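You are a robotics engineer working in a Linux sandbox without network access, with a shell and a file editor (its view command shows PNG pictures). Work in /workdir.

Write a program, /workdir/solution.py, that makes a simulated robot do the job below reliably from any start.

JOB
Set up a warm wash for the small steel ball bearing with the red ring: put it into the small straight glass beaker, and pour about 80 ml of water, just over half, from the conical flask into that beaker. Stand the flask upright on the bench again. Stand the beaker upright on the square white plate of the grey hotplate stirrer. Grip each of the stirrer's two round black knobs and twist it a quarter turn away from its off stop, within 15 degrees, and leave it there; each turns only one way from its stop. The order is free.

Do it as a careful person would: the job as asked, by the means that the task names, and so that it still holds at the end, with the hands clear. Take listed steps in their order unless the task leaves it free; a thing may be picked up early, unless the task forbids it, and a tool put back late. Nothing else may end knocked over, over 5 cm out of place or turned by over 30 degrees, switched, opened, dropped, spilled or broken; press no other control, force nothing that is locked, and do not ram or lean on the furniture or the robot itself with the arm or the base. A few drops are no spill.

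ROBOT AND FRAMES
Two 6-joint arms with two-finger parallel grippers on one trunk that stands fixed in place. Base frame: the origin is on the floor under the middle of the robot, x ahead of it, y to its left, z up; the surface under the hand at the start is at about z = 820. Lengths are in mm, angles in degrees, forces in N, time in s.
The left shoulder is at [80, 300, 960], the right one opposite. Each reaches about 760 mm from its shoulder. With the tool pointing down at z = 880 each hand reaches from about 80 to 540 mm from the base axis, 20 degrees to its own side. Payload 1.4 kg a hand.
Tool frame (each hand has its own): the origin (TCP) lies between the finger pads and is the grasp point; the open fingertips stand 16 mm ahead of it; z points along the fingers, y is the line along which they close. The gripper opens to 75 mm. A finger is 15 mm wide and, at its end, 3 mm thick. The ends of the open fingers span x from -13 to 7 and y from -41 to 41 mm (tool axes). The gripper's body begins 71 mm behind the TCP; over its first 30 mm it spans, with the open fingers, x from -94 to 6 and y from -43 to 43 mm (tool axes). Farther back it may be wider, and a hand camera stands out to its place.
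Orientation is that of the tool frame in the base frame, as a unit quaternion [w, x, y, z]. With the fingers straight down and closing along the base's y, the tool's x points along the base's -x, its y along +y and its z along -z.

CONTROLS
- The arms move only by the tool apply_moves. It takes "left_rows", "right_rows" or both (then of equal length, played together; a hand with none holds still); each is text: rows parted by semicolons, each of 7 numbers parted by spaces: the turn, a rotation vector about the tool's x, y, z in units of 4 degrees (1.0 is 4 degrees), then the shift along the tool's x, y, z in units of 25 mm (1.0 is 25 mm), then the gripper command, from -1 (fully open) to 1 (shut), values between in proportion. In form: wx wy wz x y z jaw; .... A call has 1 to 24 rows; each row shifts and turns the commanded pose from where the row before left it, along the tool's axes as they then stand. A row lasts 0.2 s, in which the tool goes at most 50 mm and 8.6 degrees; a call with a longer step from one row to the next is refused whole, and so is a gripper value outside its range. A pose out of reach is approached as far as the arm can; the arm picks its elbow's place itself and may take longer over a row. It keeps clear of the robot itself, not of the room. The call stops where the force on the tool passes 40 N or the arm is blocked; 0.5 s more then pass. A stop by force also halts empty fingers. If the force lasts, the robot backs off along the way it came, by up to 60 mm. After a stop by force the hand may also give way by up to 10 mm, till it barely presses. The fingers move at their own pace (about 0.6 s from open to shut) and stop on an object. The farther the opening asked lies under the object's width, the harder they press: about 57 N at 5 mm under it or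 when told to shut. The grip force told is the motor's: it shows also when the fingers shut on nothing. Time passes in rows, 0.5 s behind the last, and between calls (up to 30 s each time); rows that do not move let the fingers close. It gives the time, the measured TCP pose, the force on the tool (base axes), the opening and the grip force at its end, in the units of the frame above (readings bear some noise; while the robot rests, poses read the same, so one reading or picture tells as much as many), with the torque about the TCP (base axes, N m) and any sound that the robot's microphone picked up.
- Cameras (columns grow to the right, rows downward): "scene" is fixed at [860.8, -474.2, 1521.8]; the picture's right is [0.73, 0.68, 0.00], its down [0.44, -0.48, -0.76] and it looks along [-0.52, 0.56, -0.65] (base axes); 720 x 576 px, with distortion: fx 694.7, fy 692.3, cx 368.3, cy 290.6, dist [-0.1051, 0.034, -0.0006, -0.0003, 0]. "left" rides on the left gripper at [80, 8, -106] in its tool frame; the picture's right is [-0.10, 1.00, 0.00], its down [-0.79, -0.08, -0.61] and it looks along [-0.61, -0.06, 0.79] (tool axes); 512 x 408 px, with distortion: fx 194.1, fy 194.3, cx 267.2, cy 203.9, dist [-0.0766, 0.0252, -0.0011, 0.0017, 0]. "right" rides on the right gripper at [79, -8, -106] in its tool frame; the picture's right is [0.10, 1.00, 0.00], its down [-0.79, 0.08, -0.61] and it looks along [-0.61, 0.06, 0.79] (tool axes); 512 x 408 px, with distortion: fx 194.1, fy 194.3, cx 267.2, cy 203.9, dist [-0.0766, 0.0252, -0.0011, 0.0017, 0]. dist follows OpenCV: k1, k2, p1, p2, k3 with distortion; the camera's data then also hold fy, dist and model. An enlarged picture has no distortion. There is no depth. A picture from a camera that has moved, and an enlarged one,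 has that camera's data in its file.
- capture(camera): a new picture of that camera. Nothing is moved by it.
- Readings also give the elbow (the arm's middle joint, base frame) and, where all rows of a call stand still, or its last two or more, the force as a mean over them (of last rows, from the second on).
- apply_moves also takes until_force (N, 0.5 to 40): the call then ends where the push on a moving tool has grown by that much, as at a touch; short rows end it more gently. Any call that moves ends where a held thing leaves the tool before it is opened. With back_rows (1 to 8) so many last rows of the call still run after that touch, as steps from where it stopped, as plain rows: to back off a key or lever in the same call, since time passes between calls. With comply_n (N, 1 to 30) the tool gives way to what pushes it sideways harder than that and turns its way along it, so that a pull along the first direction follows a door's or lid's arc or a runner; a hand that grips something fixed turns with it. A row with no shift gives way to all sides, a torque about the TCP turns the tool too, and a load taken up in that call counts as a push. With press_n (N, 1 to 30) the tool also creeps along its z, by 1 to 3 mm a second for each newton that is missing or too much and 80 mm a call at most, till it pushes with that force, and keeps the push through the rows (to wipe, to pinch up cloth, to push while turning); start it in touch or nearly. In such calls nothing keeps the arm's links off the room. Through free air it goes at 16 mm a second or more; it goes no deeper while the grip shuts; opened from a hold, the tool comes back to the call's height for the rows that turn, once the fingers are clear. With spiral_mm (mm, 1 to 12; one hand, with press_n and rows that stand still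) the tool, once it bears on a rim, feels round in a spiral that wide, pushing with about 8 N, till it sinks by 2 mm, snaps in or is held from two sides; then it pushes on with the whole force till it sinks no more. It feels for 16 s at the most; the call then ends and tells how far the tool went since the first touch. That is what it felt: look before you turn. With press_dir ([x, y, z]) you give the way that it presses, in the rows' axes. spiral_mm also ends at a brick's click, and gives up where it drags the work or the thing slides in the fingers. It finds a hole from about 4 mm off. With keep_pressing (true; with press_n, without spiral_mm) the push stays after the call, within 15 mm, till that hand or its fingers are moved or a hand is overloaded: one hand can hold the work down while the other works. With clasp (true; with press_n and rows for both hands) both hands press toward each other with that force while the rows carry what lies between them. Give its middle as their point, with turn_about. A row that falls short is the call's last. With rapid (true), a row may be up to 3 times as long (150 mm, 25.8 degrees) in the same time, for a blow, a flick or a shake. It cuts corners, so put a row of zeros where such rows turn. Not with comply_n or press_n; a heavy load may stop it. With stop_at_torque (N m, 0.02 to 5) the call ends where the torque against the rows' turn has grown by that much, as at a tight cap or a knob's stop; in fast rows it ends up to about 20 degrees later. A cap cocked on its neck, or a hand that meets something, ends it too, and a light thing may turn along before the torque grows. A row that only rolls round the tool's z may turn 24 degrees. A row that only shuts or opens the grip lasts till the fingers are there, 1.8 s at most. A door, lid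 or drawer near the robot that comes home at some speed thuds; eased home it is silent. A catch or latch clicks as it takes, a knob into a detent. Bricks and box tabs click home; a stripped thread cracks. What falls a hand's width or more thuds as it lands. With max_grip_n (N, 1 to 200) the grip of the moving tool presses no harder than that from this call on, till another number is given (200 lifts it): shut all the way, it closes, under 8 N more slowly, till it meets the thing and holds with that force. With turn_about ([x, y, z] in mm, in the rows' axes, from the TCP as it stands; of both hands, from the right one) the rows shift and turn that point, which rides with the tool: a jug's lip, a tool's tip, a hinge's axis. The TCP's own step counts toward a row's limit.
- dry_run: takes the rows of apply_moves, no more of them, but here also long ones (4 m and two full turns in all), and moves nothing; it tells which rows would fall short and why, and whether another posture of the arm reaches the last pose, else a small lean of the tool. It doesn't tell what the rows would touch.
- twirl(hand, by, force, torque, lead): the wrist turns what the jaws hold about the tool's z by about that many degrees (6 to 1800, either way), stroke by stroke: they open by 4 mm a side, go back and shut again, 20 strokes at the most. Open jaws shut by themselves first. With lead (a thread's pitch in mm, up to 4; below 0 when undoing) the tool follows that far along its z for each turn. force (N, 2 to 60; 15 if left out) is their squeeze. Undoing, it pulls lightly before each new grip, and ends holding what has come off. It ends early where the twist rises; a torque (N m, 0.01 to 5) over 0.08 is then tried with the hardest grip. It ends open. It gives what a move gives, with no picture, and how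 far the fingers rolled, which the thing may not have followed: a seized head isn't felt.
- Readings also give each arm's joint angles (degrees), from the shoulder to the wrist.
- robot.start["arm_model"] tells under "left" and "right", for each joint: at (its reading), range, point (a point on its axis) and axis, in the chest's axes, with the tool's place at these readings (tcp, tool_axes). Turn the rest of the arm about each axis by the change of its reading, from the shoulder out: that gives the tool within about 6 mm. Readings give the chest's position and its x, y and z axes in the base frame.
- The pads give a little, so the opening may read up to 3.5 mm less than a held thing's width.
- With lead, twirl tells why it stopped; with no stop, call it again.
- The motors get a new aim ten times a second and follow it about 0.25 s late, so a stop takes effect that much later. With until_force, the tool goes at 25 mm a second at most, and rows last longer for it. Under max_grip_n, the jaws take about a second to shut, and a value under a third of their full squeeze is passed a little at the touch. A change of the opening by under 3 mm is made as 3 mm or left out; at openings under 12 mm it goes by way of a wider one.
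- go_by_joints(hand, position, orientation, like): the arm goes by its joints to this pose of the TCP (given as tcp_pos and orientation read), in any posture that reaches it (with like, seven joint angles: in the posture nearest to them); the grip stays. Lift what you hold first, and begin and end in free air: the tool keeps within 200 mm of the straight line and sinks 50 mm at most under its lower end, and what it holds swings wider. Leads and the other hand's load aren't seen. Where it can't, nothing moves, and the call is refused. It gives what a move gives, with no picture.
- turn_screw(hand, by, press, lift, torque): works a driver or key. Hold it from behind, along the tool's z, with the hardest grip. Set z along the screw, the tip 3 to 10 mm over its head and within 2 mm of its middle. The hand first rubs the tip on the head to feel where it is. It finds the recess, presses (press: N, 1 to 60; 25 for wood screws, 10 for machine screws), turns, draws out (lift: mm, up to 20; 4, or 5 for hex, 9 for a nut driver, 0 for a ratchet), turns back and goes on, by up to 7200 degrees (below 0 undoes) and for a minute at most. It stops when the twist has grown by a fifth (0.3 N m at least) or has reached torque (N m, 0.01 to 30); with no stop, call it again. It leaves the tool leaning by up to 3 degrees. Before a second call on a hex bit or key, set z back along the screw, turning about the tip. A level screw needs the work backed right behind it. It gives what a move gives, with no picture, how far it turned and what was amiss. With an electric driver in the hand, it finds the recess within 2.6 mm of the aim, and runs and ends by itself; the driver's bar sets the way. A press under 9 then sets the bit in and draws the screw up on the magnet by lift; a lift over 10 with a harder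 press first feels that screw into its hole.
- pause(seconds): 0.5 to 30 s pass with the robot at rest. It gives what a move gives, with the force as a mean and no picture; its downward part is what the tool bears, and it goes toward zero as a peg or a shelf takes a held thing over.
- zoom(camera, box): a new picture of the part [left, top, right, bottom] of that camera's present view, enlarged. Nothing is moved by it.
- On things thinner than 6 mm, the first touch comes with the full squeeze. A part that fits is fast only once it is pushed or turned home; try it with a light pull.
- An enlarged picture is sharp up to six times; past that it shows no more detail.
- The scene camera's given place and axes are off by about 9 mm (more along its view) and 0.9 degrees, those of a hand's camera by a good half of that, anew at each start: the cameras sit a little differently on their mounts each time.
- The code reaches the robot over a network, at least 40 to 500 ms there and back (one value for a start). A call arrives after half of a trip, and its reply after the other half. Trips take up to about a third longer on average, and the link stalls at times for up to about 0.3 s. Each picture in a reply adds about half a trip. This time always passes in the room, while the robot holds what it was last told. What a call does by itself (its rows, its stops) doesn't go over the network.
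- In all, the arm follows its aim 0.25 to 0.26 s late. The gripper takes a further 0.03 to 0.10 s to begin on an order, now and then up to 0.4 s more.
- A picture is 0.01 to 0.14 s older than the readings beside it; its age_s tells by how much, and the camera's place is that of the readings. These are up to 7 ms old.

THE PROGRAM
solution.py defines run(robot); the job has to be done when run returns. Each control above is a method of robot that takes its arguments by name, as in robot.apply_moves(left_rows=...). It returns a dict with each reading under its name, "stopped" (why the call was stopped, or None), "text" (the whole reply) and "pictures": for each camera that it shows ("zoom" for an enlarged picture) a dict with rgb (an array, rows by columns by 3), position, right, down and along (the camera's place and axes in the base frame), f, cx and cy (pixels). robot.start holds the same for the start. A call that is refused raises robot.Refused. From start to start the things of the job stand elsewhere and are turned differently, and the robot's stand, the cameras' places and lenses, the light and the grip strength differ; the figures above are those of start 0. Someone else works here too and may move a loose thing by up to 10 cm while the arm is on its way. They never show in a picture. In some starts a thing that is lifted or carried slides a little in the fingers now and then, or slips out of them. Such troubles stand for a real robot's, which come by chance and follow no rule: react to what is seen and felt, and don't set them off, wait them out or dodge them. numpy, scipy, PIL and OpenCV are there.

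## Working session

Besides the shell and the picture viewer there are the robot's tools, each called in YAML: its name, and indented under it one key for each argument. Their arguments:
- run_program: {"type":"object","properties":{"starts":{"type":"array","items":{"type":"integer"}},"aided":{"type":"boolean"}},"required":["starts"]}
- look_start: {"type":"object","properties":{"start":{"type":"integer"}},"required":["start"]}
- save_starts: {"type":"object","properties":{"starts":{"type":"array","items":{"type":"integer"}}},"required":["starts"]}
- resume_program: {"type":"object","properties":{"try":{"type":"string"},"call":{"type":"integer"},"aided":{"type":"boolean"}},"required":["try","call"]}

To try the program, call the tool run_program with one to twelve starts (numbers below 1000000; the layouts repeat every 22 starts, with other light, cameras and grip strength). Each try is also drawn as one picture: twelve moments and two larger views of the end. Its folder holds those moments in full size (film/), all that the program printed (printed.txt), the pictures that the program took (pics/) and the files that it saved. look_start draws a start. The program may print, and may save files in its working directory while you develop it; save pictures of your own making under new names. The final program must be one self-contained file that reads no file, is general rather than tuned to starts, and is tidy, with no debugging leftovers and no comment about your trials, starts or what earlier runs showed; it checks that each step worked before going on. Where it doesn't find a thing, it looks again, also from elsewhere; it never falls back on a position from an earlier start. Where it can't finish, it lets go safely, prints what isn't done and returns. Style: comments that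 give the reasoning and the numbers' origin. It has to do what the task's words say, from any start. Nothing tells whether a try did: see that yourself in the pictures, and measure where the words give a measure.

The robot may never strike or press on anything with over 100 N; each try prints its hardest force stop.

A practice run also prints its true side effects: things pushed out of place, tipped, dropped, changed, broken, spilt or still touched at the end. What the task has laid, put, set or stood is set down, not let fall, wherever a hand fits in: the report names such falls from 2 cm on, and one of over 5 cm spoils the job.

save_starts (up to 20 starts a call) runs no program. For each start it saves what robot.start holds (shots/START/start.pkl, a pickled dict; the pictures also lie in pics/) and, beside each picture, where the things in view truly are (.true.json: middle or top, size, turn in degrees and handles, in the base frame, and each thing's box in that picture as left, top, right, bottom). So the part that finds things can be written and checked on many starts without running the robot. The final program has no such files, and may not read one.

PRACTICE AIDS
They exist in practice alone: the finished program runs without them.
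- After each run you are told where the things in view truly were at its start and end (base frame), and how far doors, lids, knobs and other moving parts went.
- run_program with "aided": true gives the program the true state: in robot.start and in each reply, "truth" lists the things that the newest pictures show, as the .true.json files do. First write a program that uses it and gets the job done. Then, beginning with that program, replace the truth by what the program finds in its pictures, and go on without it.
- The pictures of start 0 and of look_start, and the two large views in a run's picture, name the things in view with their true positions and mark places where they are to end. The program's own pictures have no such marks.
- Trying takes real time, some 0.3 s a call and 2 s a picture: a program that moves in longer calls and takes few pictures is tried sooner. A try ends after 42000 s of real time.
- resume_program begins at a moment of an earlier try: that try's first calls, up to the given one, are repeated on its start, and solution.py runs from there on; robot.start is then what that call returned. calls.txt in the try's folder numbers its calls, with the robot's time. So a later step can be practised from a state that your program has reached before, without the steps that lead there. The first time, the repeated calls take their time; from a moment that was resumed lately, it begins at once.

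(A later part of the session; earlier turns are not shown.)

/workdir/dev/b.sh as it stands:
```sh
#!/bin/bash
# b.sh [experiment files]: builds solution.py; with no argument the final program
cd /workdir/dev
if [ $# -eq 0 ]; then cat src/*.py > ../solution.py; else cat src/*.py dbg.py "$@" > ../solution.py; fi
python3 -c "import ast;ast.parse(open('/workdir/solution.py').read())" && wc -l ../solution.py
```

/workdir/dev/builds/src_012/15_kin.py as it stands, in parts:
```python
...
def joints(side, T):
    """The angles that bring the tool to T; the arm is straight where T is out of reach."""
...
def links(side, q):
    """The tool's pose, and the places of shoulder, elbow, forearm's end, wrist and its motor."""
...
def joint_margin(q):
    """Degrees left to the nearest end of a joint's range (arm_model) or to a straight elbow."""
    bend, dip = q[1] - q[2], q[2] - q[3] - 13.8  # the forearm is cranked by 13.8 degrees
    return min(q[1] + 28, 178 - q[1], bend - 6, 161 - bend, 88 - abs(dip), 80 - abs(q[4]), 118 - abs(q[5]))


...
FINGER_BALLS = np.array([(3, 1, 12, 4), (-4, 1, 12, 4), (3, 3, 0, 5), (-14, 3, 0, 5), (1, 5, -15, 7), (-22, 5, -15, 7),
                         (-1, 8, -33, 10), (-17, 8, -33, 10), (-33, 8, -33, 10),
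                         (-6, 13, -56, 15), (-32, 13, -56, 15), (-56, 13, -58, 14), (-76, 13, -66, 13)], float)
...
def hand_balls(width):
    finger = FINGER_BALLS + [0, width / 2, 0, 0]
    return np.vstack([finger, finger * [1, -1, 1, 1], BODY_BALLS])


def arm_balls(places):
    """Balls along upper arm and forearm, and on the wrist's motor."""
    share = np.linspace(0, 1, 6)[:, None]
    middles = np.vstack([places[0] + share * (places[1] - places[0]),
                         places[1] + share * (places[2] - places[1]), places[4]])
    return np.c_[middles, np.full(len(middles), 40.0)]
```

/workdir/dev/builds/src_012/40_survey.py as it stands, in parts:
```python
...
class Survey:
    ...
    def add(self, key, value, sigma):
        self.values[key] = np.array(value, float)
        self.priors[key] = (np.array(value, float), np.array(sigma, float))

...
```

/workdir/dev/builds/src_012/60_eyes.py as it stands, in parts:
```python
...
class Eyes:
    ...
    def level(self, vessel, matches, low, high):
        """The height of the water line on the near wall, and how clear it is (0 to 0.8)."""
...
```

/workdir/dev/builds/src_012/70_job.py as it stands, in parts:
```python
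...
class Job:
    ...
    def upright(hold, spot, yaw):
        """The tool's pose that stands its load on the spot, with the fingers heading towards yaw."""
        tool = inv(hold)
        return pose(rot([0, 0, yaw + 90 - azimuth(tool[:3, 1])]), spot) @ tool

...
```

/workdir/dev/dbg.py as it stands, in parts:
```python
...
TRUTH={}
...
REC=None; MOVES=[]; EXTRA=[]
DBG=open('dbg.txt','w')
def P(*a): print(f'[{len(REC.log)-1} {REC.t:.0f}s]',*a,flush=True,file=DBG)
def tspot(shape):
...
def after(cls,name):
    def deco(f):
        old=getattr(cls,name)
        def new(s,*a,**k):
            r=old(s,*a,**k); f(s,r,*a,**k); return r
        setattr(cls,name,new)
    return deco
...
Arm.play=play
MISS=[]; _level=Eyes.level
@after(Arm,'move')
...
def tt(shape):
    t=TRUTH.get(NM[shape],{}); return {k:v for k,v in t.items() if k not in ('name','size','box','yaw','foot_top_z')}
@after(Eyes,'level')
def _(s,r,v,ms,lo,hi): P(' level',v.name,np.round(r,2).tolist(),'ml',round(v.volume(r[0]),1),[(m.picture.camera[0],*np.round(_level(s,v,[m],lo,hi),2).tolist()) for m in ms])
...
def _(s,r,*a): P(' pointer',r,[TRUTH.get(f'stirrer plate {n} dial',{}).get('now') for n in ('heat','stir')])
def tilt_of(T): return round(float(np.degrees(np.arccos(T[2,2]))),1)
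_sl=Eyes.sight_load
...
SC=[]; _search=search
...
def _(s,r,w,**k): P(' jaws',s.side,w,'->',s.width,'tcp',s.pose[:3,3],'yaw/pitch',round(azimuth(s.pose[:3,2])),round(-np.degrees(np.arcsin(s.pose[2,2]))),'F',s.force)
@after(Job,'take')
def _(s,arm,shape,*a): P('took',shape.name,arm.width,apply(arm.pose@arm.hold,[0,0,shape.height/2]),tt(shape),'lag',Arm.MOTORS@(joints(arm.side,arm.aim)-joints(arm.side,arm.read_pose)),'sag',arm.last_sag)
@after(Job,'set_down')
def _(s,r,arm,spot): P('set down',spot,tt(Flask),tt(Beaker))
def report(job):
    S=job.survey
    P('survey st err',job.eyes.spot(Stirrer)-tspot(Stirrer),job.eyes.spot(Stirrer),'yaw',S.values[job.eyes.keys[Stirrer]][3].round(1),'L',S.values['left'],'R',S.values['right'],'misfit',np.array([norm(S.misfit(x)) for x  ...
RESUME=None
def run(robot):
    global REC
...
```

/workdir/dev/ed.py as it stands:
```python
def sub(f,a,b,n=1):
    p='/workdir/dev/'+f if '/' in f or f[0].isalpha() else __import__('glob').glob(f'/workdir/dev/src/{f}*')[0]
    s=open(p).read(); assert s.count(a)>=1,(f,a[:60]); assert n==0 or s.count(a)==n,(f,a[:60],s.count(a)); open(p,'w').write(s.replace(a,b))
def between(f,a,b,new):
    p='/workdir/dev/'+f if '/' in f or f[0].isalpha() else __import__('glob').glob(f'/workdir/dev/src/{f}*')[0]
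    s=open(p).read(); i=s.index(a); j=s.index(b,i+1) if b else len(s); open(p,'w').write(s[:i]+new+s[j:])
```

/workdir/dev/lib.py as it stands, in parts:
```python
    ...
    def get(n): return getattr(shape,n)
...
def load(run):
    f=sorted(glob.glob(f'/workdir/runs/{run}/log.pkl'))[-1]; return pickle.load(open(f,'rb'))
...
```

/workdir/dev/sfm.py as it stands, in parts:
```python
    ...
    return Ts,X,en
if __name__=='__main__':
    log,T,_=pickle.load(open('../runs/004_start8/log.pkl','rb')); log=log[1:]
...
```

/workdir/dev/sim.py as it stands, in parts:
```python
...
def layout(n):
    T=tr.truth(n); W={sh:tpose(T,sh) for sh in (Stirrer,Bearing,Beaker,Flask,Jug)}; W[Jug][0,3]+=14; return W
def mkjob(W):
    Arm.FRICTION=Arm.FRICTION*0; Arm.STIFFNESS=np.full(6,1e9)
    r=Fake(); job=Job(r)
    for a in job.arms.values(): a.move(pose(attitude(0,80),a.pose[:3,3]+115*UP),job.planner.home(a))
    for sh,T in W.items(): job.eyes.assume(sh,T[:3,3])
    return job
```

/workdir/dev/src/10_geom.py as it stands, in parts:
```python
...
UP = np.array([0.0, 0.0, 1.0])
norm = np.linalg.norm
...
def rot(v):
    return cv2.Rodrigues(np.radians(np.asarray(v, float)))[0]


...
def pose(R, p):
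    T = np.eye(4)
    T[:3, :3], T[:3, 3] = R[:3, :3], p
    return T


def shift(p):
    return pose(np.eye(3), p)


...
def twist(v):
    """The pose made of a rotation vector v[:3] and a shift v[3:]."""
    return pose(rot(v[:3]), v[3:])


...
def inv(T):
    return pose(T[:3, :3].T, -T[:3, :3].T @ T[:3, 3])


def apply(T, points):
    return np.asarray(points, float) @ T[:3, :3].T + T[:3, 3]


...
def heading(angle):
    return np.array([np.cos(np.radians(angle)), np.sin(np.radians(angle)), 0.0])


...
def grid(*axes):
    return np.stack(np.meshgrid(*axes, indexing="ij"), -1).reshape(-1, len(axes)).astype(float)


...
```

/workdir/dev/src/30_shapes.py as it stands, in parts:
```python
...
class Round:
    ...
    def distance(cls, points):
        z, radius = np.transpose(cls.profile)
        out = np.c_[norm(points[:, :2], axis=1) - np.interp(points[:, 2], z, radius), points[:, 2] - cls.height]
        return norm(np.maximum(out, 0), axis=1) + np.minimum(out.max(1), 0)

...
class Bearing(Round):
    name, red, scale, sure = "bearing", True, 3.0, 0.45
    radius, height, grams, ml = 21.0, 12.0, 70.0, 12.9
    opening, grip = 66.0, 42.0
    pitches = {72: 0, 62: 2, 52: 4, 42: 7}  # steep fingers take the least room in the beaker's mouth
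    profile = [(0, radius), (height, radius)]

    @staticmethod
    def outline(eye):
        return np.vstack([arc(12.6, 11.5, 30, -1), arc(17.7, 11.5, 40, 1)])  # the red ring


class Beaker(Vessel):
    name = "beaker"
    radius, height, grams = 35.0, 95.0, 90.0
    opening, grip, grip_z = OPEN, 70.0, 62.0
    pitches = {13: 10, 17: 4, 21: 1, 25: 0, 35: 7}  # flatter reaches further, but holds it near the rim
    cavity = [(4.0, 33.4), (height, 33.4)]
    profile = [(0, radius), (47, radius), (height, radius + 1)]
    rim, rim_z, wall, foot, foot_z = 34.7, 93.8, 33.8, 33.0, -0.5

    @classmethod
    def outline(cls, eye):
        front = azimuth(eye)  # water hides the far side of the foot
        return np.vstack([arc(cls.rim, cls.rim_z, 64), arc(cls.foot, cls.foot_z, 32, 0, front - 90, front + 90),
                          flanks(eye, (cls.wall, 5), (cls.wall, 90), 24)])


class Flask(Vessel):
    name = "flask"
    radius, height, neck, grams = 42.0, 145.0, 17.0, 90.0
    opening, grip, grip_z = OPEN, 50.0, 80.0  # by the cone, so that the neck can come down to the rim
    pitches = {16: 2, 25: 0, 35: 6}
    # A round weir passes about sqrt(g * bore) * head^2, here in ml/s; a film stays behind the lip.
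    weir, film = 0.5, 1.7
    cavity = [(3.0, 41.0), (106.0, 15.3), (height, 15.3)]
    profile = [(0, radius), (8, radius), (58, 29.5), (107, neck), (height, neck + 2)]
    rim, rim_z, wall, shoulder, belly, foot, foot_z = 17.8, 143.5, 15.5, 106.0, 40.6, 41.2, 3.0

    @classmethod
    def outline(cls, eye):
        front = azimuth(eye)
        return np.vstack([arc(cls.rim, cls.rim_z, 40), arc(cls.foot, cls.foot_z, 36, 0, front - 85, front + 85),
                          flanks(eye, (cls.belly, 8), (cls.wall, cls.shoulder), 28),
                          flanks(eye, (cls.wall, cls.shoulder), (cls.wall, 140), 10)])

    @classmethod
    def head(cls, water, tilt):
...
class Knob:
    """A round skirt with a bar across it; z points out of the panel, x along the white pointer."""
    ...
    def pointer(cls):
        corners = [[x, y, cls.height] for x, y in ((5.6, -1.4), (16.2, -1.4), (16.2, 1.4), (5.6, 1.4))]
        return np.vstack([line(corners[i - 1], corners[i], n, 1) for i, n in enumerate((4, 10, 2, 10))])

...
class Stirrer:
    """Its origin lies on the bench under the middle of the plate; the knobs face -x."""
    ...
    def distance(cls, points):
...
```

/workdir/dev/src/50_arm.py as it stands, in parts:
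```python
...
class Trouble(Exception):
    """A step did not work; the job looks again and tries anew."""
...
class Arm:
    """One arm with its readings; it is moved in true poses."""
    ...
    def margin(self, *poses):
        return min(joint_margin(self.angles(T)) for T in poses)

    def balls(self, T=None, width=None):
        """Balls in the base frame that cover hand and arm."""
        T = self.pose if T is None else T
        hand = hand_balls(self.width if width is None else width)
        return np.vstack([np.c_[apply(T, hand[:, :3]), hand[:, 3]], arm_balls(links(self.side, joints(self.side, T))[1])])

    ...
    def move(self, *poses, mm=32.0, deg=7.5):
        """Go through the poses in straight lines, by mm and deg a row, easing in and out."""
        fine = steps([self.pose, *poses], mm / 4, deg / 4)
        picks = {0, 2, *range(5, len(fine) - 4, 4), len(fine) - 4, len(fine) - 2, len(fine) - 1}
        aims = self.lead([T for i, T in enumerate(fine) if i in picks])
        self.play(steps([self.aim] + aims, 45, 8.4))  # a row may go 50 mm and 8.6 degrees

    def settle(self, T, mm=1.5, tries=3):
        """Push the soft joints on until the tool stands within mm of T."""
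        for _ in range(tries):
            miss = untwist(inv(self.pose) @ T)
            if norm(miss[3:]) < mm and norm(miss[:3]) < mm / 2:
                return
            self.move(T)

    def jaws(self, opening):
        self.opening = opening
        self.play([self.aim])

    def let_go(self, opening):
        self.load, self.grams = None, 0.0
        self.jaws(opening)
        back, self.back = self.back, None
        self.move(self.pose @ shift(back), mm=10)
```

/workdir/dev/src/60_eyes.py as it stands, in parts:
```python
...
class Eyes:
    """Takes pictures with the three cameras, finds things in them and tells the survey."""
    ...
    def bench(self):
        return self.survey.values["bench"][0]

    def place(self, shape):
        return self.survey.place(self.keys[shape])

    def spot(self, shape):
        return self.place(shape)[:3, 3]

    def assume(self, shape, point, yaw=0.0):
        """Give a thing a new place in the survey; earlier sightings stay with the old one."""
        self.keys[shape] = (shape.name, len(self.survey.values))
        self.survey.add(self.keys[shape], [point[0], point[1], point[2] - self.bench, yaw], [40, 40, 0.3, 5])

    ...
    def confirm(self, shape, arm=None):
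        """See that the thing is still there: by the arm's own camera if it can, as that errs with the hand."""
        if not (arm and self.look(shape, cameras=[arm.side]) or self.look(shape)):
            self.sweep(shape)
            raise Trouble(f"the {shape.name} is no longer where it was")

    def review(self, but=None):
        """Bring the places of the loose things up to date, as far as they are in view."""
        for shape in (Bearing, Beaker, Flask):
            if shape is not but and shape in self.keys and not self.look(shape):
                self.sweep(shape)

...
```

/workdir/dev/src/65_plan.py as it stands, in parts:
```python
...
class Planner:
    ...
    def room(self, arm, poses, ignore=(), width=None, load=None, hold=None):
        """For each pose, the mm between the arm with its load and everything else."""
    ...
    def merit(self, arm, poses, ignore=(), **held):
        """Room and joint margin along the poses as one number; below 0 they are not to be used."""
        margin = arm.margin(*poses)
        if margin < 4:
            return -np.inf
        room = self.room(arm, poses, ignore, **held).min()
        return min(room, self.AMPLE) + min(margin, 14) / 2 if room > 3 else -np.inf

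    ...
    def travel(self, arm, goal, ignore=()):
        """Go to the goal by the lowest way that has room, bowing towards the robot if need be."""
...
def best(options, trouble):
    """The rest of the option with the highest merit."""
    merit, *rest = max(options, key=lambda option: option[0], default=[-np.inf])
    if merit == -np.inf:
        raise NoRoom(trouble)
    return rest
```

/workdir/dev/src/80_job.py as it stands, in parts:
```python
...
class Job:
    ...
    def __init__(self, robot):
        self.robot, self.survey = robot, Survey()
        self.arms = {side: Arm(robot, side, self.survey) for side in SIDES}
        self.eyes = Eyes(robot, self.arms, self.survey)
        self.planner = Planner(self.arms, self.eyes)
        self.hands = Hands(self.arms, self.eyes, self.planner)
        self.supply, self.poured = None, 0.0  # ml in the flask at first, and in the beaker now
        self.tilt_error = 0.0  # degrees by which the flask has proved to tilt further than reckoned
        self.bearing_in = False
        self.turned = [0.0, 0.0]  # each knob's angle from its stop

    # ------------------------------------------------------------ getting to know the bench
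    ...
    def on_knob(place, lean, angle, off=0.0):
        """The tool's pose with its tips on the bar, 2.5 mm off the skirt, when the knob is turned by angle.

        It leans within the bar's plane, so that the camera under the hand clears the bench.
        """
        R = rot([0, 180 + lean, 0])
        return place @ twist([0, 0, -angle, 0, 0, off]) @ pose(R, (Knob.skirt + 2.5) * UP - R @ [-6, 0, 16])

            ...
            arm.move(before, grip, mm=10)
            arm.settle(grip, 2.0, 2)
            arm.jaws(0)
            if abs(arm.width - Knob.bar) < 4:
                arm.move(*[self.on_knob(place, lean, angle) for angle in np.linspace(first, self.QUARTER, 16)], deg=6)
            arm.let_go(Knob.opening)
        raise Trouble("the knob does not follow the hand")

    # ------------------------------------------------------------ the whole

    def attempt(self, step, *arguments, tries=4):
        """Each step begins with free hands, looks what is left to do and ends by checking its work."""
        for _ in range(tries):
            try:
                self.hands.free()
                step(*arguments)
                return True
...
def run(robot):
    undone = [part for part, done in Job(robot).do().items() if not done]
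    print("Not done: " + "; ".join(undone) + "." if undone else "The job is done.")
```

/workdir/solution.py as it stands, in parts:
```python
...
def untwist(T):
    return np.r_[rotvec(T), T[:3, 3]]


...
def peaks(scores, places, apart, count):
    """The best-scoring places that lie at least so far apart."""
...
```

```bash
cd /workdir/dev && cat > sim2.py <<'E'
from sim import *
import time,io
class World(Fake):
    def __init__(s,W,rng,mover):
        super().__init__(); s.W=W; s.rng=rng; s.held={}; s.hook=s.step; s.mover=mover; s.knob=[0,0]; s.kh={}; s.gap={}; s.ev=[]; s.rows=0; s.n=0; s.marg=99
    def step(s,k):
        T=s.T[k]; W=s.W; s.n+=1
        if s.w[k]<1:
            if k not in s.held and k not in s.kh:
                for sh in (Bearing,Beaker,Flask):
                    if norm((T-W[sh])[:2,3])<15 and abs(T[2,3]-W[sh][2,3]-getattr(sh,'grip_z',15))<30: s.held[k]=(sh,inv(T)@W[sh]); s.ev.append(f'{sh.name[:4]}:{k[0]}{round(-np.degrees(np.arcsin(T[2,2])))}')
                for i,kn in enumerate(Stirrer.knobs):
                    if norm((W[Stirrer]@kn-T)[:3,3])<45: s.kh[k]=i; s.knob[i]=90; s.ev.append(f'k{k[0]}')
            if k in s.held:
                sh,h=s.held[k]; old=W[sh]; W[sh]=T@h; s.w[k]=sh.grip
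                if sh is Beaker and norm((old-W[Bearing])[:2,3])<20: W[Bearing]=W[sh].copy()
            if k in s.kh: s.w[k]=9
        else:
            s.kh.pop(k,0)
            if k in s.held:
                sh,h=s.held.pop(k); p=W[sh][:3,3].copy(); p[2]=920 if sh is Beaker and p[2]>900 else 820; W[sh]=shift(p)
        if s.mover and s.n>60 and norm((T-W[s.mover[0]])[:3,3])<s.mover[1]:
            sh=s.mover[0]; s.mover=None
            for _ in range(200):
                p=W[sh][:3,3]+s.rng.uniform(40,100)*heading(s.rng.uniform(0,360))
                if p[0]>W[Stirrer][0,3]-376+sh.radius and min(o.distance(apply(inv(W[o]),[p+8*UP]))[0] for o in W if o is not sh)>sh.radius+15: s.ev.append(f'MOVE {sh.name[:4]}{(p-W[sh][:3,3])[:2].round()}'); W[sh]=shift(p); break
        if s.n>40:
            s.marg=min(s.marg,joint_margin(joints(k,T)))
            hb=hand_balls(s.w[k]); B=np.vstack([np.c_[apply(T,hb[:,:3]),hb[:,3]],arm_balls(links(k,joints(k,T))[1])])[2*len(FINGER_BALLS):]
            own=s.held.get(k,[None])[0]
            for sh in W:
                if sh is not own: s.gap[sh.name[:4]]=min(s.gap.get(sh.name[:4],99),(sh.distance(apply(inv(W[sh]),B[:,:3]))-B[:,3]).min())
def look(s,shape,near=None,cameras=None):
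    near=s.spot(shape) if near is None else near; p=s.robot.W[shape][:3,3]
    if norm(p-near)<20: s.assume(shape,p); return [1]
    return []
Eyes.look=look
Eyes.sweep=lambda s,shape,pictures=None: bool(look(s,shape,s.robot.W[shape][:3,3]))
Eyes.sight_load=lambda s,arm:None
Eyes.sight_fingers=lambda s,side:True
Eyes.red_in_beaker=lambda s: norm((s.robot.W[Bearing]-s.robot.W[Beaker])[:2,3])<20
Eyes.pointer=lambda s,place,arm:(s.robot.knob[int(place[1,3]<s.robot.W[Stirrer][1,3])],place)
def sb(s):
    for sh,T in s.robot.W.items(): s.eyes.assume(sh,T[:3,3])
Job.survey_bench=sb
def gs(s): s.supply=150; return 150
Job.gauge_supply=gs; Job.gauge_poured=lambda s:True
_b=Job.bring_to_beaker
def b(s,arm,*a):
    r=_b(s,arm,*a)
    if len(r)==3: s.robot.ev.append(str(np.round(r).astype(int).tolist()).replace(' ',''))
    return r
Job.bring_to_beaker=b
Arm.FRICTION=Arm.FRICTION*0; Arm.STIFFNESS=np.full(6,1e9)
def one(a):
    n,seed=a; rng=np.random.default_rng(seed*100+n); mover=([Bearing,Beaker,Flask][seed%3],rng.uniform(170,260)) if seed else None
    w=World(layout(n),rng,mover); t=time.process_time(); f=io.StringIO()
    with contextlib.redirect_stdout(f): run(w)
    txt=[l for l in dict.fromkeys(f.getvalue().split('\n')) if l and 'holds' not in l and 'is done' not in l and 'no longer' not in l]
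    return f"{n}/{seed} t{w.t:.0f} cpu{time.process_time()-t:.0f} m{w.marg:.0f} {' '.join(w.ev)} { {k:round(v) for k,v in w.gap.items() if v<6} or ''} {' '.join(txt)}"
if __name__=='__main__':
    from multiprocessing import Pool
    ns=eval(sys.argv[1]); seeds=eval(sys.argv[2])
    with Pool(2) as p:
        for r in p.imap(one,[(n,s) for s in seeds for n in ns]): print(r,flush=True)
E
export OMP_NUM_THREADS=1 OPENBLAS_NUM_THREADS=1; time python3 sim2.py 'range(22)' '[0]'
```

```text
0/0 t151 cpu6 m6 flas:r25 [38,-50,18] bear:l72 beak:r25 flas:r25 kl  Trouble: no hand has room at the knob. Not done: the quarter turn of the right knob.
1/0 t159 cpu5 m6 flas:r16 [46,-50,10] bear:l72 beak:r25 flas:r25 kl  Trouble: no hand has room at the knob. Not done: the quarter turn of the right knob.
2/0 t163 cpu4 m9 flas:r16 [57,-50,10] bear:l62 beak:r21 flas:r25 kr  Trouble: no hand has room at the knob. Not done: the quarter turn of the right knob.
3/0 t160 cpu6 m8 flas:l16 [-16,50,10] bear:l62 beak:l21 flas:r25 kr  Trouble: no hand has room at the knob. Not done: the quarter turn of the right knob.
4/0 t155 cpu3 m7 flas:r16 [48,-70,26] bear:l52 beak:l25 kr kl  
5/0 t151 cpu6 m10 flas:r25 [47,-50,18] bear:l72 beak:r13 kr kr  
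6/0 t161 cpu8 m8 flas:l25 [-6,-50,18] bear:l72 beak:l25 kl kl  
7/0 t160 cpu5 m6 flas:r16 [85,50,10] bear:l72 beak:r25 flas:r25 kl  Trouble: no hand has room at the knob. Not done: the quarter turn of the right knob.
8/0 t163 cpu4 m6 flas:r25 [35,-50,18] bear:r52 beak:r25 flas:r25 kl  Trouble: no hand has room at the knob. Not done: the quarter turn of the right knob.
9/0 t160 cpu5 m8 flas:r16 [33,-50,10] bear:r42 beak:l21 flas:r25 kr  Trouble: no hand has room at the knob. Not done: the quarter turn of the right knob.
10/0 t159 cpu6 m10 flas:r16 [36,-50,10] bear:l72 beak:r13 kr kr  
11/0 t161 cpu4 m6 flas:r25 [13,-50,18] bear:l62 beak:r25 flas:r25 kl  Trouble: no hand has room at the knob. Not done: the quarter turn of the right knob.
12/0 t158 cpu5 m10 flas:r16 [53,-50,10] bear:l72 beak:r13 kr kr  
13/0 t151 cpu5 m6 flas:r25 [3,-50,18] bear:l52 beak:r25 flas:r25  Trouble: no hand has room at the knob. Not done: the quarter turn of the left knob; the quarter turn of the right knob.
14/0 t157 cpu3 m9 flas:r25 [43,-70,36] bear:l62 beak:r17 kr kr  
15/0 t161 cpu5 m10 flas:r16 [28,-70,26] bear:l52 beak:r13 kr kr  
16/0 t174 cpu7 m6 flas:l25 [-8,-50,18] bear:l62 beak:r25 flas:r25 kl  Trouble: no hand has room at the knob. Not done: the quarter turn of the right knob.
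17/0 t165 cpu8 m7 flas:l16 [-16,-50,10] bear:l72 beak:r13 kr kr  
18/0 t159 cpu5 m10 flas:r16 [40,-50,10] bear:l72 beak:r13 kr kr  
19/0 t163 cpu5 m6 flas:l16 [9,50,10] bear:l52 beak:r25 flas:r25 kl  Trouble: no hand has room at the knob. Not done: the quarter turn of the right knob.
20/0 t175 cpu7 m6 flas:l25 [-9,-50,18] bear:l52 beak:r25 flas:r25 kl  Trouble: no hand has room at the knob. Not done: the quarter turn of the right knob.
21/0 t161 cpu4 m5 flas:r16 [50,-50,10] bear:l72 beak:r25 flas:r25 kl  Trouble: no hand has room at the knob. Not done: the quarter turn of the right knob.
real	0m59.240s
user	1m56.290s
sys	0m0.257s
```

```bash
cd /workdir/dev && cat > t18.py <<'E'
from sim import *
seen=set()
for n in range(22):
    W=layout(n); key=tuple(W[Stirrer][:2,3])
    if key in seen: continue
    seen.add(key); job=mkjob({s:W[s] for s in (Stirrer,Jug)}); o=f'{n:2d} {W[Stirrer][:2,3]}'
    for i in (0,1):
        place=W[Stirrer]@Stirrer.knobs[i]
        for arm in job.arms.values():
            r=[]
            for lean in (20,30):
                poses=[job.on_knob(place,lean,*at) for at in ((0,45),(0,0),(30,0),(60,0),(95,0),(95,45))]
                B=np.vstack([arm.balls(T,50) for T in poses]); low=B[B[:,2]-B[:,3]<820+150]
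                r.append(f'{arm.margin(*poses):.0f}/{job.planner.room(arm,poses,[Stirrer],width=50).min():.0f}[{(low[:,1]-low[:,3]).min()-key[1]:.0f},{(low[:,1]+low[:,3]).max()-key[1]:.0f}]')
            o+=f' |{i}{arm.side[0]} '+' '.join(r)
    print(o)
print([tuple((layout(n)[Flask]-layout(n)[Stirrer])[:2,3].astype(int).tolist()) for n in range(22)])
E
python3 t18.py
```

```text
 0 [711. -65.] |0l 6/18[-110,391] -3/14[-149,392] |0r 4/18[-265,103] 2/14[-267,98] |1l -6/18[-207,390] -6/14[-214,390] |1r -3/18[-270,13] -4/14[-271,8]
 2 [711. -15.] |0l 9/18[-106,343] -1/14[-140,343] |0r 10/18[-314,103] 7/14[-315,98] |1l 4/18[-203,341] -6/14[-243,341] |1r 0/18[-317,13] -1/14[-319,8]
 4 [711.  35.] |0l 13/18[-103,294] 3/14[-133,295] |0r 16/18[-362,103] 12/14[-363,98] |1l 6/18[-199,292] -3/14[-237,292] |1r 5/18[-365,13] 3/14[-366,8]
 5 [761. -15.] |0l 13/18[-103,344] 3/14[-133,344] |0r 17/18[-315,103] 15/14[-316,98] |1l -0/18[-198,342] -6/14[-228,342] |1r 9/18[-318,13] 8/14[-319,8]
 6 [761. 185.] |0l 14/18[-96,152] 19/14[-124,152] |0r -6/18[-510,103] -6/14[-511,98] |1l 23/18[-189,148] 12/14[-216,148] |1r -6/18[-512,13] -6/14[-513,8]
13 [ 711. -115.] |0l 3/18[-114,440] -6/14[-142,441] |0r -1/18[-218,103] -2/14[-219,98] |1l -6/18[-183,439] -13/14[-214,439] |1r -6/18[-222,13] -5/14[-224,8]
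14 [761. -65.] |0l 10/18[-105,392] -6/14[-138,393] |0r 12/18[-266,103] 11/14[-268,98] |1l -6/18[-194,391] -6/14[-214,391] |1r 6/18[-270,13] 6/14[-272,8]
[(-249, -150), (-210, -219), (-149, -279), (-275, -181), (-210, -364), (-310, -107), (-298, -366), (-216, -127), (-241, -307), (-234, -201), (-228, -90), (-272, -291), (-177, -203), (-158, -299), (-274, -303), (-157, -175), (-300, -210), (-324, -152), (-245, -224), (-230, -143), (-278, -143), (-191, -281)]
```

```bash
cd /workdir/dev && python3 - <<'E'
from ed import *
between('80','    @staticmethod\n    def on_knob','    # ------------------------------------------------------------ the whole','''    @staticmethod
    def on_knob(place, lean, roll, off=0.0):
        """The tool's pose with its tips round the skirt, 4 mm off the panel, rolled clockwise from level.

        It leans within the plane of the pads, so that the camera under the hand clears the bench.
        """
        R = rot([0, 180 + lean, 0])
        return place @ twist([0, 0, -roll, 0, 0, off]) @ pose(R, [3, 0, 4] - R @ [-6, 0, 16])

    def knob_grips(self, index, ignore=()):
        """Options (merit, arm, lean, first roll) to make the quarter turn."""
        place = self.eyes.place(Stirrer) @ Stirrer.knobs[index]
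        for arm, lean, first in itertools.product(self.arms.values(), (20, 26, 32), (-60, -45, -30)):
            poses = [self.on_knob(place, lean, first + turn, off) for turn, off in grid([0, 30, 60, 93], [0, 55])]
            yield self.planner.merit(arm, poses, [Stirrer, *ignore], width=Knob.opening) - lean / 5, arm, lean, first

    def turn_knob(self, index):
        """Both knobs have their scales clockwise from the stop, at which the pointer stands upright."""
        self.eyes.review()
        arm, lean, first = best(self.knob_grips(index), "no hand has room at the knob")
        place = self.eyes.place(Stirrer) @ Stirrer.knobs[index]
        arm.opening = Knob.opening
        self.planner.travel(arm, self.on_knob(place, lean, first, 55))
        for _ in range(4):
            turned, place = self.eyes.pointer(place, arm)
            if abs(turned - self.QUARTER) < self.KNOB_LEEWAY:
                return
            missing = np.clip(self.QUARTER - turned, -self.QUARTER, self.QUARTER)
            rolls = first + self.QUARTER / 2 + np.linspace(-0.5, 0.5, 16) * missing
            grip, before = self.on_knob(place, lean, rolls[0]), self.on_knob(place, lean, rolls[0], 55)
            arm.back = (inv(grip) @ before)[:3, 3]
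            arm.move(before, grip, mm=10)
            arm.settle(grip, 2.0, 2)
            arm.jaws(0)
            if abs(arm.width - 2 * Knob.radius) < 8:
                arm.move(*[self.on_knob(place, lean, roll) for roll in rolls], deg=6)
            arm.let_go(Knob.opening)
        raise Trouble("the knob does not follow the hand")

''')
sub('80',"        self.turned = [0.0, 0.0]  # each knob's angle from its stop\n","")
sub('sim2.py',"s.w[k]=9","s.w[k]=34")
E
cat > t18.py <<'E'
from sim import *
seen=set()
for n in range(22):
    W=layout(n); key=tuple(W[Stirrer][:2,3])
    if key in seen: continue
    seen.add(key); job=mkjob({s:W[s] for s in (Stirrer,Jug)}); o=f'{n:2d} {W[Stirrer][:2,3]}'
    for i in (0,1):
        place=W[Stirrer]@Stirrer.knobs[i]
        for arm in job.arms.values():
            m,_,lean,first=max((x for x in job.knob_grips(i) if x[1] is arm),key=lambda x:x[0])
            poses=[job.on_knob(place,lean,first+t,off) for t,off in grid([0,30,60,93],[0,55])]
            B=np.vstack([arm.balls(T,50) for T in poses]); low=B[B[:,2]-B[:,3]<820+150]
            o+=f' |{i}{arm.side[0]} {m:.0f} {lean},{first} {arm.margin(*poses):.0f}/{job.planner.room(arm,poses,[Stirrer],width=50).min():.0f}[{(low[:,1]-low[:,3]).min()-key[1]:.0f}]'
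    print(o)
E
python3 t18.py; export OMP_NUM_THREADS=1 OPENBLAS_NUM_THREADS=1; python3 sim2.py 'range(22)' '[0]'
```

```text
 0 [711. -65.] |0l 28 20,-60 26/28[-53] |0r 28 20,-60 17/28[-264] |1l -inf 20,-60 -6/28[-165] |1r 28 20,-60 24/28[-268]
 2 [711. -15.] |0l 28 20,-60 29/28[-53] |0r 28 20,-60 15/28[-313] |1l 28 20,-60 24/28[-143] |1r 28 20,-60 20/28[-316]
 4 [711.  35.] |0l 28 20,-60 30/28[-53] |0r 28 20,-45 16/27[-362] |1l 28 20,-60 27/28[-143] |1r 28 20,-60 17/28[-364]
 5 [761. -15.] |0l 28 20,-60 32/28[-53] |0r 28 20,-60 18/28[-314] |1l 27 20,-60 12/28[-143] |1r 28 20,-60 23/28[-317]
 6 [761. 185.] |0l 28 20,-60 35/28[-53] |0r -inf 20,-60 -6/28[-510] |1l 28 20,-60 34/28[-143] |1r -inf 20,-60 -6/28[-511]
13 [ 711. -115.] |0l 28 20,-60 24/28[-53] |0r 28 20,-60 20/28[-216] |1l -inf 20,-60 -6/28[-153] |1r 28 20,-60 28/28[-220]
14 [761. -65.] |0l 28 20,-60 29/28[-53] |0r 28 20,-60 21/28[-265] |1l -inf 20,-60 -6/28[-143] |1r 28 20,-60 27/28[-269]
0/0 t149 cpu6 m11 flas:r25 [38,-50,18] bear:l72 beak:r25 kl kr  
1/0 t156 cpu5 m13 flas:r16 [46,-50,10] bear:l72 beak:r25 kl kr  
2/0 t160 cpu5 m9 flas:r16 [57,-50,10] bear:l62 beak:r21 kl kl  
3/0 t157 cpu6 m8 flas:l16 [-16,50,10] bear:l62 beak:l21 kl kl  
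4/0 t155 cpu4 m11 flas:r16 [48,-70,26] bear:l52 beak:l25 kl kl  
5/0 t152 cpu6 m10 flas:r25 [47,-50,18] bear:l72 beak:r13 kl kr  
6/0 t161 cpu8 m8 flas:l25 [-6,-50,18] bear:l72 beak:l25 kl kl  
7/0 t157 cpu6 m12 flas:r16 [85,50,10] bear:l72 beak:r25 kl kr  
8/0 t161 cpu5 m11 flas:r25 [35,-50,18] bear:r52 beak:r25 kl kr  
9/0 t158 cpu6 m8 flas:r16 [33,-50,10] bear:r42 beak:l21 kl kl  
10/0 t160 cpu7 m10 flas:r16 [36,-50,10] bear:l72 beak:r13 kl kr  
11/0 t159 cpu4 m9 flas:r25 [13,-50,18] bear:l62 beak:r25 kl kr  
12/0 t159 cpu5 m10 flas:r16 [53,-50,10] bear:l72 beak:r13 kl kr  
13/0 t166 cpu5 m6 flas:r25 [3,-50,18] bear:l52 beak:r25 kl kr  
14/0 t159 cpu4 m9 flas:r25 [43,-70,36] bear:l62 beak:r17 kl kr  
15/0 t162 cpu5 m10 flas:r16 [28,-70,26] bear:l52 beak:r13 kl kr  
16/0 t171 cpu8 m16 flas:l25 [-8,-50,18] bear:l62 beak:r25 kl kr  
17/0 t166 cpu8 m7 flas:l16 [-16,-50,10] bear:l72 beak:r13 kl kr  
18/0 t160 cpu5 m10 flas:r16 [40,-50,10] bear:l72 beak:r13 kl kr  
19/0 t161 cpu6 m16 flas:l16 [9,50,10] bear:l52 beak:r25 kl kr  
20/0 t171 cpu8 m15 flas:l25 [-9,-50,18] bear:l52 beak:r25 kl kr  
21/0 t158 cpu5 m5 flas:r16 [50,-50,10] bear:l72 beak:r25 kl kr  
```

```bash
cd /workdir/dev && python3 - <<'E'
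from ed import *
sub('dbg.py',"MISS=[]; _level=Eyes.level","MISS=[]")
between('dbg.py',"@after(Eyes,'level')","def tilt_of",'''@after(Eyes,'water_line')
def _(s,r,v,am): P('line',v.name,[(round(float(a[0])),round(float(np.interp(a[0],am,r)),2)) for a in peaks(r,am[:,None],12,2)])
@after(Job,'gauge_poured')
def _(s,r): P('POURED',r,s.poured,'of',s.supply,'tilt err',s.tilt_error)
@after(Job,'stroke')
def _(s,r,a): P('stroke',a,r[0],r.max())
@after(Job,'bring_to_beaker')
def _(s,r,arm,*a): P('brought',arm.side,r if len(r)==3 else '',tt(arm.load),tt(Beaker))
@after(Eyes,'red_in_beaker')
def _(s,r): P('red',r)
@after(Eyes,'pointer')
def _(s,r,place,arm): P('pointer',round(r[0],1),SC[-1],untwist(inv(place)@r[1])[3:],[TRUTH.get(f'stirrer plate {n} dial',{}).get('now') for n in ('heat','stir')])
_lg=Arm.let_go
def lg(s,o):
    if s.load: P('let go',s.load.name,tt(s.load),tt(Beaker) if s.load is Bearing else '')
    return _lg(s,o)
Arm.let_go=lg
import builtins
def print(*a,**k):
    builtins.print(*a,**k)
    if 'file' not in k: P('PRINT',*a)
''')
sub('dbg.py',"@after(Job,'take')","@after(Hands,'take')")
sub('dbg.py',"""@after(Job,'set_down')
def _(s,r,arm,spot): P('set down',spot,tt(Flask),tt(Beaker))""","""@after(Job,'survey_bench')
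def _(s,r): report(s)""")
sub('dbg.py',"RESUME=None\n","RESUME=None; main=run\n")
sub('dbg.py',"def P(*a): print(f'[{len(REC.log)-1} {REC.t:.0f}s]'","T0=time.time()\ndef P(*a): print(f'[{len(REC.log)-1} {REC.t:.0f}s {(time.time()-T0)/60:.1f}m]'")
sub('dbg.py',"return {k:v for k,v in t.items() if k not in ('name','size','box','yaw','foot_top_z')}","return '<'+' '.join(str(round(x)) for x in t.get('centre',[]))+f\" t{t.get('tilt')}>\"")
E
cat > e10.py <<'E'
def pour(s,amount): s.WATER=0
Job.pour=pour
E
./b.sh e10.py; cp ../solution.py builds/013.py
```

```text
1653 ../solution.py
```

run_program:
  starts: [0,2,3,5,6,13]
  aided: true

```text
start 0: the program ran to its end; ended at 243 s after 198 calls; force stops 0; side effects: none; picture: runs/013_start0/film.png
truly, at the start (base frame, mm): bearing middle [352.0, 119.0, 826.0], turned 116.0 degrees; water beaker middle [487.0, 34.0, 867.0], turned -121.0 degrees; conical flask middle [462.0, -215.0, 892.0], turned -38.0 degrees; wet bench top top [625.0, -150.0, 820.0], turned -90.0 degrees; plate top [711.0, -65.0, 920.0], turned -90.0 degrees; stirrer plate heat dial middle [554.0, -20.0, 870.0], turned to 270.0 degrees (shut 270.0, open 0.0); stirrer plate stir dial middle [554.0, -110.0, 870.0], turned to 0.0 degrees (shut 0.0, open 180.0); measuring jug middle [537.0, 381.0, 892.0], turned 180.0 degrees; ultrasonic bath timer knob middle [731.0, 266.0, 852.0], turned to 0.0 degrees (shut 0.0, open 270.0); stirring rod middle [415.0, 630.0, 823.0], turned -90.0 degrees; stirrer plate middle [695.0, -65.0, 870.0], turned -90.0 degrees; blue wipe middle [548.0, 648.0, 821.0], its own corners [[646.0, 773.0, 821.0], [430.0, 748.0, 821.0], [454.0, 529.0, 821.0], [670.0, 555.0, 821.0]], 100% lying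 open; ultrasonic bath middle [827.0, 300.0, 910.0], turned -90.0 degrees; bath lid middle [827.0, 300.0, 1016.0], turned -90.0 degrees
truly, at the end (base frame, mm): water beaker middle [680.0, -74.0, 967.0], turned -116.0 degrees; conical flask middle [463.0, -319.0, 892.0], turned -52.0 degrees; wet bench top top [625.0, -150.0, 820.0], turned -90.0 degrees; plate top [711.0, -65.0, 920.0], turned -90.0 degrees; stirrer plate heat dial middle [554.0, -20.0, 870.0], turned to 180.3 degrees (shut 270.0, open 0.0); stirrer plate stir dial middle [554.0, -110.0, 870.0], turned to 90.3 degrees (shut 0.0, open 180.0); measuring jug middle [537.0, 381.0, 892.0], turned 180.0 degrees; stirring rod middle [415.0, 630.0, 823.0], turned -90.0 degrees
truly, parts that move: stirrer plate heat dial turns from 270 (shut) to 0 (open) degrees: 270 at the start, 180.3 to 270 on the way, 180.3 at the end; stirrer plate stir dial turns from 0 (shut) to 180 (open) degrees: 0 at the start, 0 to 90.3 on the way, 90.3 at the end; ultrasonic bath timer knob turns from 0 (shut) to 270 (open) degrees: 0 at the start, 0 to 0 on the way, 0 at the end; ultrasonic bath power button slides from 0 (shut) to 2 (open) mm: -0 at the start, -0 to -0 on the way, -0 at the end
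The beaker holds 0 ml of water.
The job is done.

start 2: the program ran to its end; ended at 174 s after 141 calls; force stops 0; side effects: none; picture: runs/013_start2/film.png
truly, at the start (base frame, mm): bearing middle [493.0, 54.0, 826.0], turned 82.0 degrees; water beaker middle [369.0, 182.0, 867.0], turned 150.0 degrees; conical flask middle [562.0, -294.0, 892.0], turned -67.0 degrees; wet bench top top [625.0, -100.0, 820.0], turned -90.0 degrees; plate top [711.0, -15.0, 920.0], turned -90.0 degrees; stirrer plate heat dial middle [554.0, 30.0, 870.0], turned to 270.0 degrees (shut 270.0, open 0.0); stirrer plate stir dial middle [554.0, -60.0, 870.0], turned to 0.0 degrees (shut 0.0, open 180.0); measuring jug middle [535.0, 430.0, 892.0], turned 180.0 degrees; ultrasonic bath timer knob middle [731.0, 316.0, 852.0], turned to 0.0 degrees (shut 0.0, open 270.0); sponge middle [445.0, -650.0, 836.0]; stirring rod middle [415.0, 680.0, 823.0], turned -90.0 degrees; stirrer plate middle [695.0, -15.0, 870.0], turned -90.0 degrees; blue wipe middle [548.0, 698.0, 821.0], its own corners [[646.0, 823.0, 821.0], [430.0, 798.0, 821.0], [454.0, 579.0, 821.0], [670.0, 605.0, 821.0]], 100% lying open; ultrasonic bath middle [827.0, 350.0, 910.0], turned -90.0 degrees; bath lid middle [827.0, 350.0, 1016.0], turned -90.0 degrees
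truly, at the end (base frame, mm): water beaker middle [712.0, -12.0, 967.0], turned 127.0 degrees; conical flask middle [562.0, -294.0, 892.0], turned -67.0 degrees; wet bench top top [625.0, -100.0, 820.0], turned -90.0 degrees; plate top [711.0, -15.0, 920.0], turned -90.0 degrees; stirrer plate heat dial middle [554.0, 30.0, 870.0], turned to 179.9 degrees (shut 270.0, open 0.0); stirrer plate stir dial middle [554.0, -60.0, 870.0], turned to 90.2 degrees (shut 0.0, open 180.0); measuring jug middle [535.0, 430.0, 892.0], turned 180.0 degrees; sponge middle [445.0, -650.0, 836.0]
truly, parts that move: stirrer plate heat dial turns from 270 (shut) to 0 (open) degrees: 270 at the start, 179.8 to 270 on the way, 179.9 at the end; stirrer plate stir dial turns from 0 (shut) to 180 (open) degrees: 0 at the start, 0 to 90.2 on the way, 90.2 at the end; ultrasonic bath timer knob turns from 0 (shut) to 270 (open) degrees: 0 at the start, 0 to 0 on the way, 0 at the end; ultrasonic bath power button slides from 0 (shut) to 2 (open) mm: -0 at the start, -0 to -0 on the way, -0 at the end
The beaker holds 0 ml of water.
The job is done.

start 3: the program ran to its end; ended at 171 s after 143 calls; force stops 0; side effects: none; picture: runs/013_start3/film.png
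truly, at the start (base frame, mm): bearing middle [344.0, 31.0, 826.0], turned -136.0 degrees; water beaker middle [580.0, 148.0, 867.0], turned -96.0 degrees; conical flask middle [436.0, -196.0, 892.0], turned -54.0 degrees; plate top [711.0, -15.0, 920.0], turned -90.0 degrees; stirrer plate heat dial middle [554.0, 30.0, 870.0], turned to 270.0 degrees (shut 270.0, open 0.0); stirrer plate stir dial middle [554.0, -60.0, 870.0], turned to 0.0 degrees (shut 0.0, open 180.0); measuring jug middle [535.0, 430.0, 892.0], turned 180.0 degrees; sponge middle [445.0, -650.0, 836.0]; stirring rod middle [415.0, 680.0, 823.0], turned -90.0 degrees; stirrer plate middle [695.0, -15.0, 870.0], turned -90.0 degrees; blue wipe middle [548.0, 698.0, 821.0], its own corners [[646.0, 823.0, 821.0], [430.0, 798.0, 821.0], [454.0, 579.0, 821.0], [670.0, 605.0, 821.0]], 100% lying open; ultrasonic bath middle [827.0, 350.0, 910.0], turned -90.0 degrees; bath lid middle [827.0, 350.0, 1016.0], turned -90.0 degrees
truly, at the end (base frame, mm): bearing middle [701.0, -13.0, 930.0], turned -93.0 degrees; water beaker middle [704.0, -12.0, 967.0], turned -78.0 degrees; conical flask middle [436.0, -196.0, 892.0], turned -54.0 degrees; plate top [711.0, -15.0, 920.0], turned -90.0 degrees; stirrer plate heat dial middle [554.0, 30.0, 870.0], turned to 180.1 degrees (shut 270.0, open 0.0); stirrer plate stir dial middle [554.0, -60.0, 870.0], turned to 89.6 degrees (shut 0.0, open 180.0); measuring jug middle [535.0, 430.0, 892.0], turned 180.0 degrees; sponge middle [445.0, -650.0, 836.0]
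truly, parts that move: stirrer plate heat dial turns from 270 (shut) to 0 (open) degrees: 270 at the start, 180.1 to 270 on the way, 180.1 at the end; stirrer plate stir dial turns from 0 (shut) to 180 (open) degrees: 0 at the start, 0 to 89.6 on the way, 89.6 at the end; ultrasonic bath power button slides from 0 (shut) to 2 (open) mm: -0 at the start, -0 to -0 on the way, -0 at the end; ultrasonic bath timer knob turns from 0 (shut) to 270 (open) degrees: 0 at the start, 0 to 0 on the way, 0 at the end
The beaker holds 0 ml of water.
The job is done.

start 5: the program ran to its end; ended at 247 s after 196 calls; force stops 0; side effects: none; picture: runs/013_start5/film.png
truly, at the start (base frame, mm): bearing middle [489.0, 1.0, 826.0], turned 123.0 degrees; water beaker middle [413.0, 84.0, 867.0], turned 94.0 degrees; conical flask middle [451.0, -122.0, 892.0], turned -29.0 degrees; plate top [761.0, -15.0, 920.0], turned -90.0 degrees; stirrer plate heat dial middle [604.0, 30.0, 870.0], turned to 270.0 degrees (shut 270.0, open 0.0); stirrer plate stir dial middle [604.0, -60.0, 870.0], turned to 0.0 degrees (shut 0.0, open 180.0); measuring jug middle [585.0, 430.0, 892.0], turned 180.0 degrees; sponge middle [495.0, -650.0, 836.0]; ultrasonic bath timer knob middle [781.0, 316.0, 852.0], turned to 0.0 degrees (shut 0.0, open 270.0); stirring rod middle [465.0, 680.0, 823.0], turned -90.0 degrees; ultrasonic bath power button middle [787.0, 255.0, 846.0], slid to -0.0 (shut 0.0, open 2.0)
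truly, at the end (base frame, mm): water beaker middle [743.0, -23.0, 967.0], turned 66.0 degrees; conical flask middle [451.0, -266.0, 892.0], turned -48.0 degrees; wet bench top top [675.0, -100.0, 820.0], turned -90.0 degrees; plate top [761.0, -15.0, 920.0], turned -90.0 degrees; stirrer plate heat dial middle [604.0, 30.0, 870.0], turned to 180.5 degrees (shut 270.0, open 0.0); stirrer plate stir dial middle [604.0, -60.0, 870.0], turned to 90.4 degrees (shut 0.0, open 180.0); measuring jug middle [585.0, 430.0, 892.0], turned 180.0 degrees
truly, parts that move: stirrer plate heat dial turns from 270 (shut) to 0 (open) degrees: 270 at the start, 180.5 to 270 on the way, 180.5 at the end; stirrer plate stir dial turns from 0 (shut) to 180 (open) degrees: 0 at the start, 0 to 90.4 on the way, 90.4 at the end; ultrasonic bath timer knob turns from 0 (shut) to 270 (open) degrees: 0 at the start, 0 to 0 on the way, 0 at the end; ultrasonic bath power button slides from 0 (shut) to 2 (open) mm: -0 at the start, -0 to -0 on the way, -0 at the end
The beaker holds 0 ml of water.
Trouble: the beaker has slipped out of the hand.
The job is done.

start 6: the program ran to its end; ended at 206 s after 150 calls; force stops 0; side effects: none; picture: runs/013_start6/film.png
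truly, at the start (base frame, mm): bearing middle [493.0, 264.0, 826.0], turned -102.0 degrees; water beaker middle [401.0, 267.0, 867.0], turned 174.0 degrees; conical flask middle [463.0, -181.0, 892.0], turned -111.0 degrees; wet bench top top [675.0, 100.0, 820.0], turned -90.0 degrees; plate top [761.0, 185.0, 920.0], turned -90.0 degrees; stirrer plate heat dial middle [604.0, 230.0, 870.0], turned to 270.0 degrees (shut 270.0, open 0.0); stirrer plate stir dial middle [604.0, 140.0, 870.0], turned to 0.0 degrees (shut 0.0, open 180.0); sponge middle [495.0, -450.0, 836.0]; sample vial S1 middle [475.0, -640.0, 854.0], turned -94.0 degrees; wet bench top drawer middle [516.0, -600.0, 672.0], slid to 0.0 (shut 0.0, open 360.0); sample vial S2 middle [465.0, -730.0, 854.0], turned -86.0 degrees; measuring jug middle [585.0, 630.0, 892.0], turned 180.0 degrees
truly, at the end (base frame, mm): bearing middle [758.0, 187.0, 930.0], turned -81.0 degrees; water beaker middle [770.0, 189.0, 967.0], turned -142.0 degrees; conical flask middle [463.0, -181.0, 892.0], turned -111.0 degrees; wet bench top top [675.0, 100.0, 820.0], turned -90.0 degrees; plate top [761.0, 185.0, 920.0], turned -90.0 degrees; stirrer plate heat dial middle [604.0, 230.0, 870.0], turned to 180.0 degrees (shut 270.0, open 0.0); stirrer plate stir dial middle [604.0, 140.0, 870.0], turned to 90.4 degrees (shut 0.0, open 180.0); sponge middle [495.0, -450.0, 836.0]; sample vial S1 middle [475.0, -640.0, 854.0], turned -94.0 degrees
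truly, parts that move: stirrer plate heat dial turns from 270 (shut) to 0 (open) degrees: 270 at the start, 180 to 270 on the way, 180 at the end; stirrer plate stir dial turns from 0 (shut) to 180 (open) degrees: 0 at the start, 0 to 90.4 on the way, 90.4 at the end; wet bench top drawer slides from 0 (shut) to 360 (open) mm: 0 at the start, 0 to 0 on the way, 0 at the end; ultrasonic bath timer knob turns from 0 (shut) to 270 (open) degrees: 0 at the start, 0 to 0 on the way, 0 at the end; ultrasonic bath power button slides from 0 (shut) to 2 (open) mm: -0 at the start, -0 to -0 on the way, -0 at the end
The beaker holds 0 ml of water.
The job is done.

start 13: the program ran to its end; ended at 194 s after 147 calls; force stops 0; side effects: none; picture: runs/013_start13/film.png
truly, at the start (base frame, mm): bearing middle [468.0, -98.0, 826.0], turned 159.0 degrees; water beaker middle [599.0, 56.0, 867.0], turned -127.0 degrees; conical flask middle [553.0, -414.0, 892.0], turned -27.0 degrees; plate top [711.0, -115.0, 920.0], turned -90.0 degrees; stirrer plate heat dial middle [554.0, -70.0, 870.0], turned to 270.0 degrees (shut 270.0, open 0.0); stirrer plate stir dial middle [554.0, -160.0, 870.0], turned to 0.0 degrees (shut 0.0, open 180.0); measuring jug middle [535.0, 330.0, 892.0], turned 180.0 degrees; stirring rod middle [415.0, 580.0, 823.0], turned -90.0 degrees; stirrer plate middle [695.0, -115.0, 870.0], turned -90.0 degrees; blue wipe middle [548.0, 598.0, 821.0], its own corners [[646.0, 723.0, 821.0], [430.0, 698.0, 821.0], [454.0, 479.0, 821.0], [670.0, 505.0, 821.0]], 100% lying open; wet bench isolator middle [307.0, 670.0, 725.0], turned to 90.0 degrees (shut 0.0, open 90.0)
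truly, at the end (base frame, mm): bearing middle [706.0, -113.0, 930.0], turned -142.0 degrees; water beaker middle [713.0, -115.0, 967.0], turned -90.0 degrees; conical flask middle [553.0, -414.0, 892.0], turned -27.0 degrees; plate top [711.0, -115.0, 920.0], turned -90.0 degrees; stirrer plate heat dial middle [554.0, -70.0, 870.0], turned to 180.0 degrees (shut 270.0, open 0.0); stirrer plate stir dial middle [554.0, -160.0, 870.0], turned to 90.4 degrees (shut 0.0, open 180.0); measuring jug middle [535.0, 330.0, 892.0], turned 180.0 degrees; stirring rod middle [415.0, 580.0, 823.0], turned -90.0 degrees; blue wipe middle [548.0, 598.0, 821.0], its own corners [[646.0, 723.0, 821.0], [430.0, 698.0, 821.0], [454.0, 479.0, 821.0], [670.0, 505.0, 821.0]], 100% lying open
truly, parts that move: stirrer plate heat dial turns from 270 (shut) to 0 (open) degrees: 270 at the start, 180 to 270 on the way, 180 at the end; stirrer plate stir dial turns from 0 (shut) to 180 (open) degrees: 0 at the start, 0 to 90.4 on the way, 90.4 at the end; wet bench isolator turns from 0 (shut) to 90 (open) degrees: 90 at the start, 90 to 90 on the way, 90 at the end; ultrasonic bath power button slides from 0 (shut) to 2 (open) mm: -0 at the start, -0 to -0 on the way, -0 at the end; ultrasonic bath timer knob turns from 0 (shut) to 270 (open) degrees: 0 at the start, 0 to 0 on the way, 0 at the end
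The beaker holds 0 ml of water.
The job is done.
```

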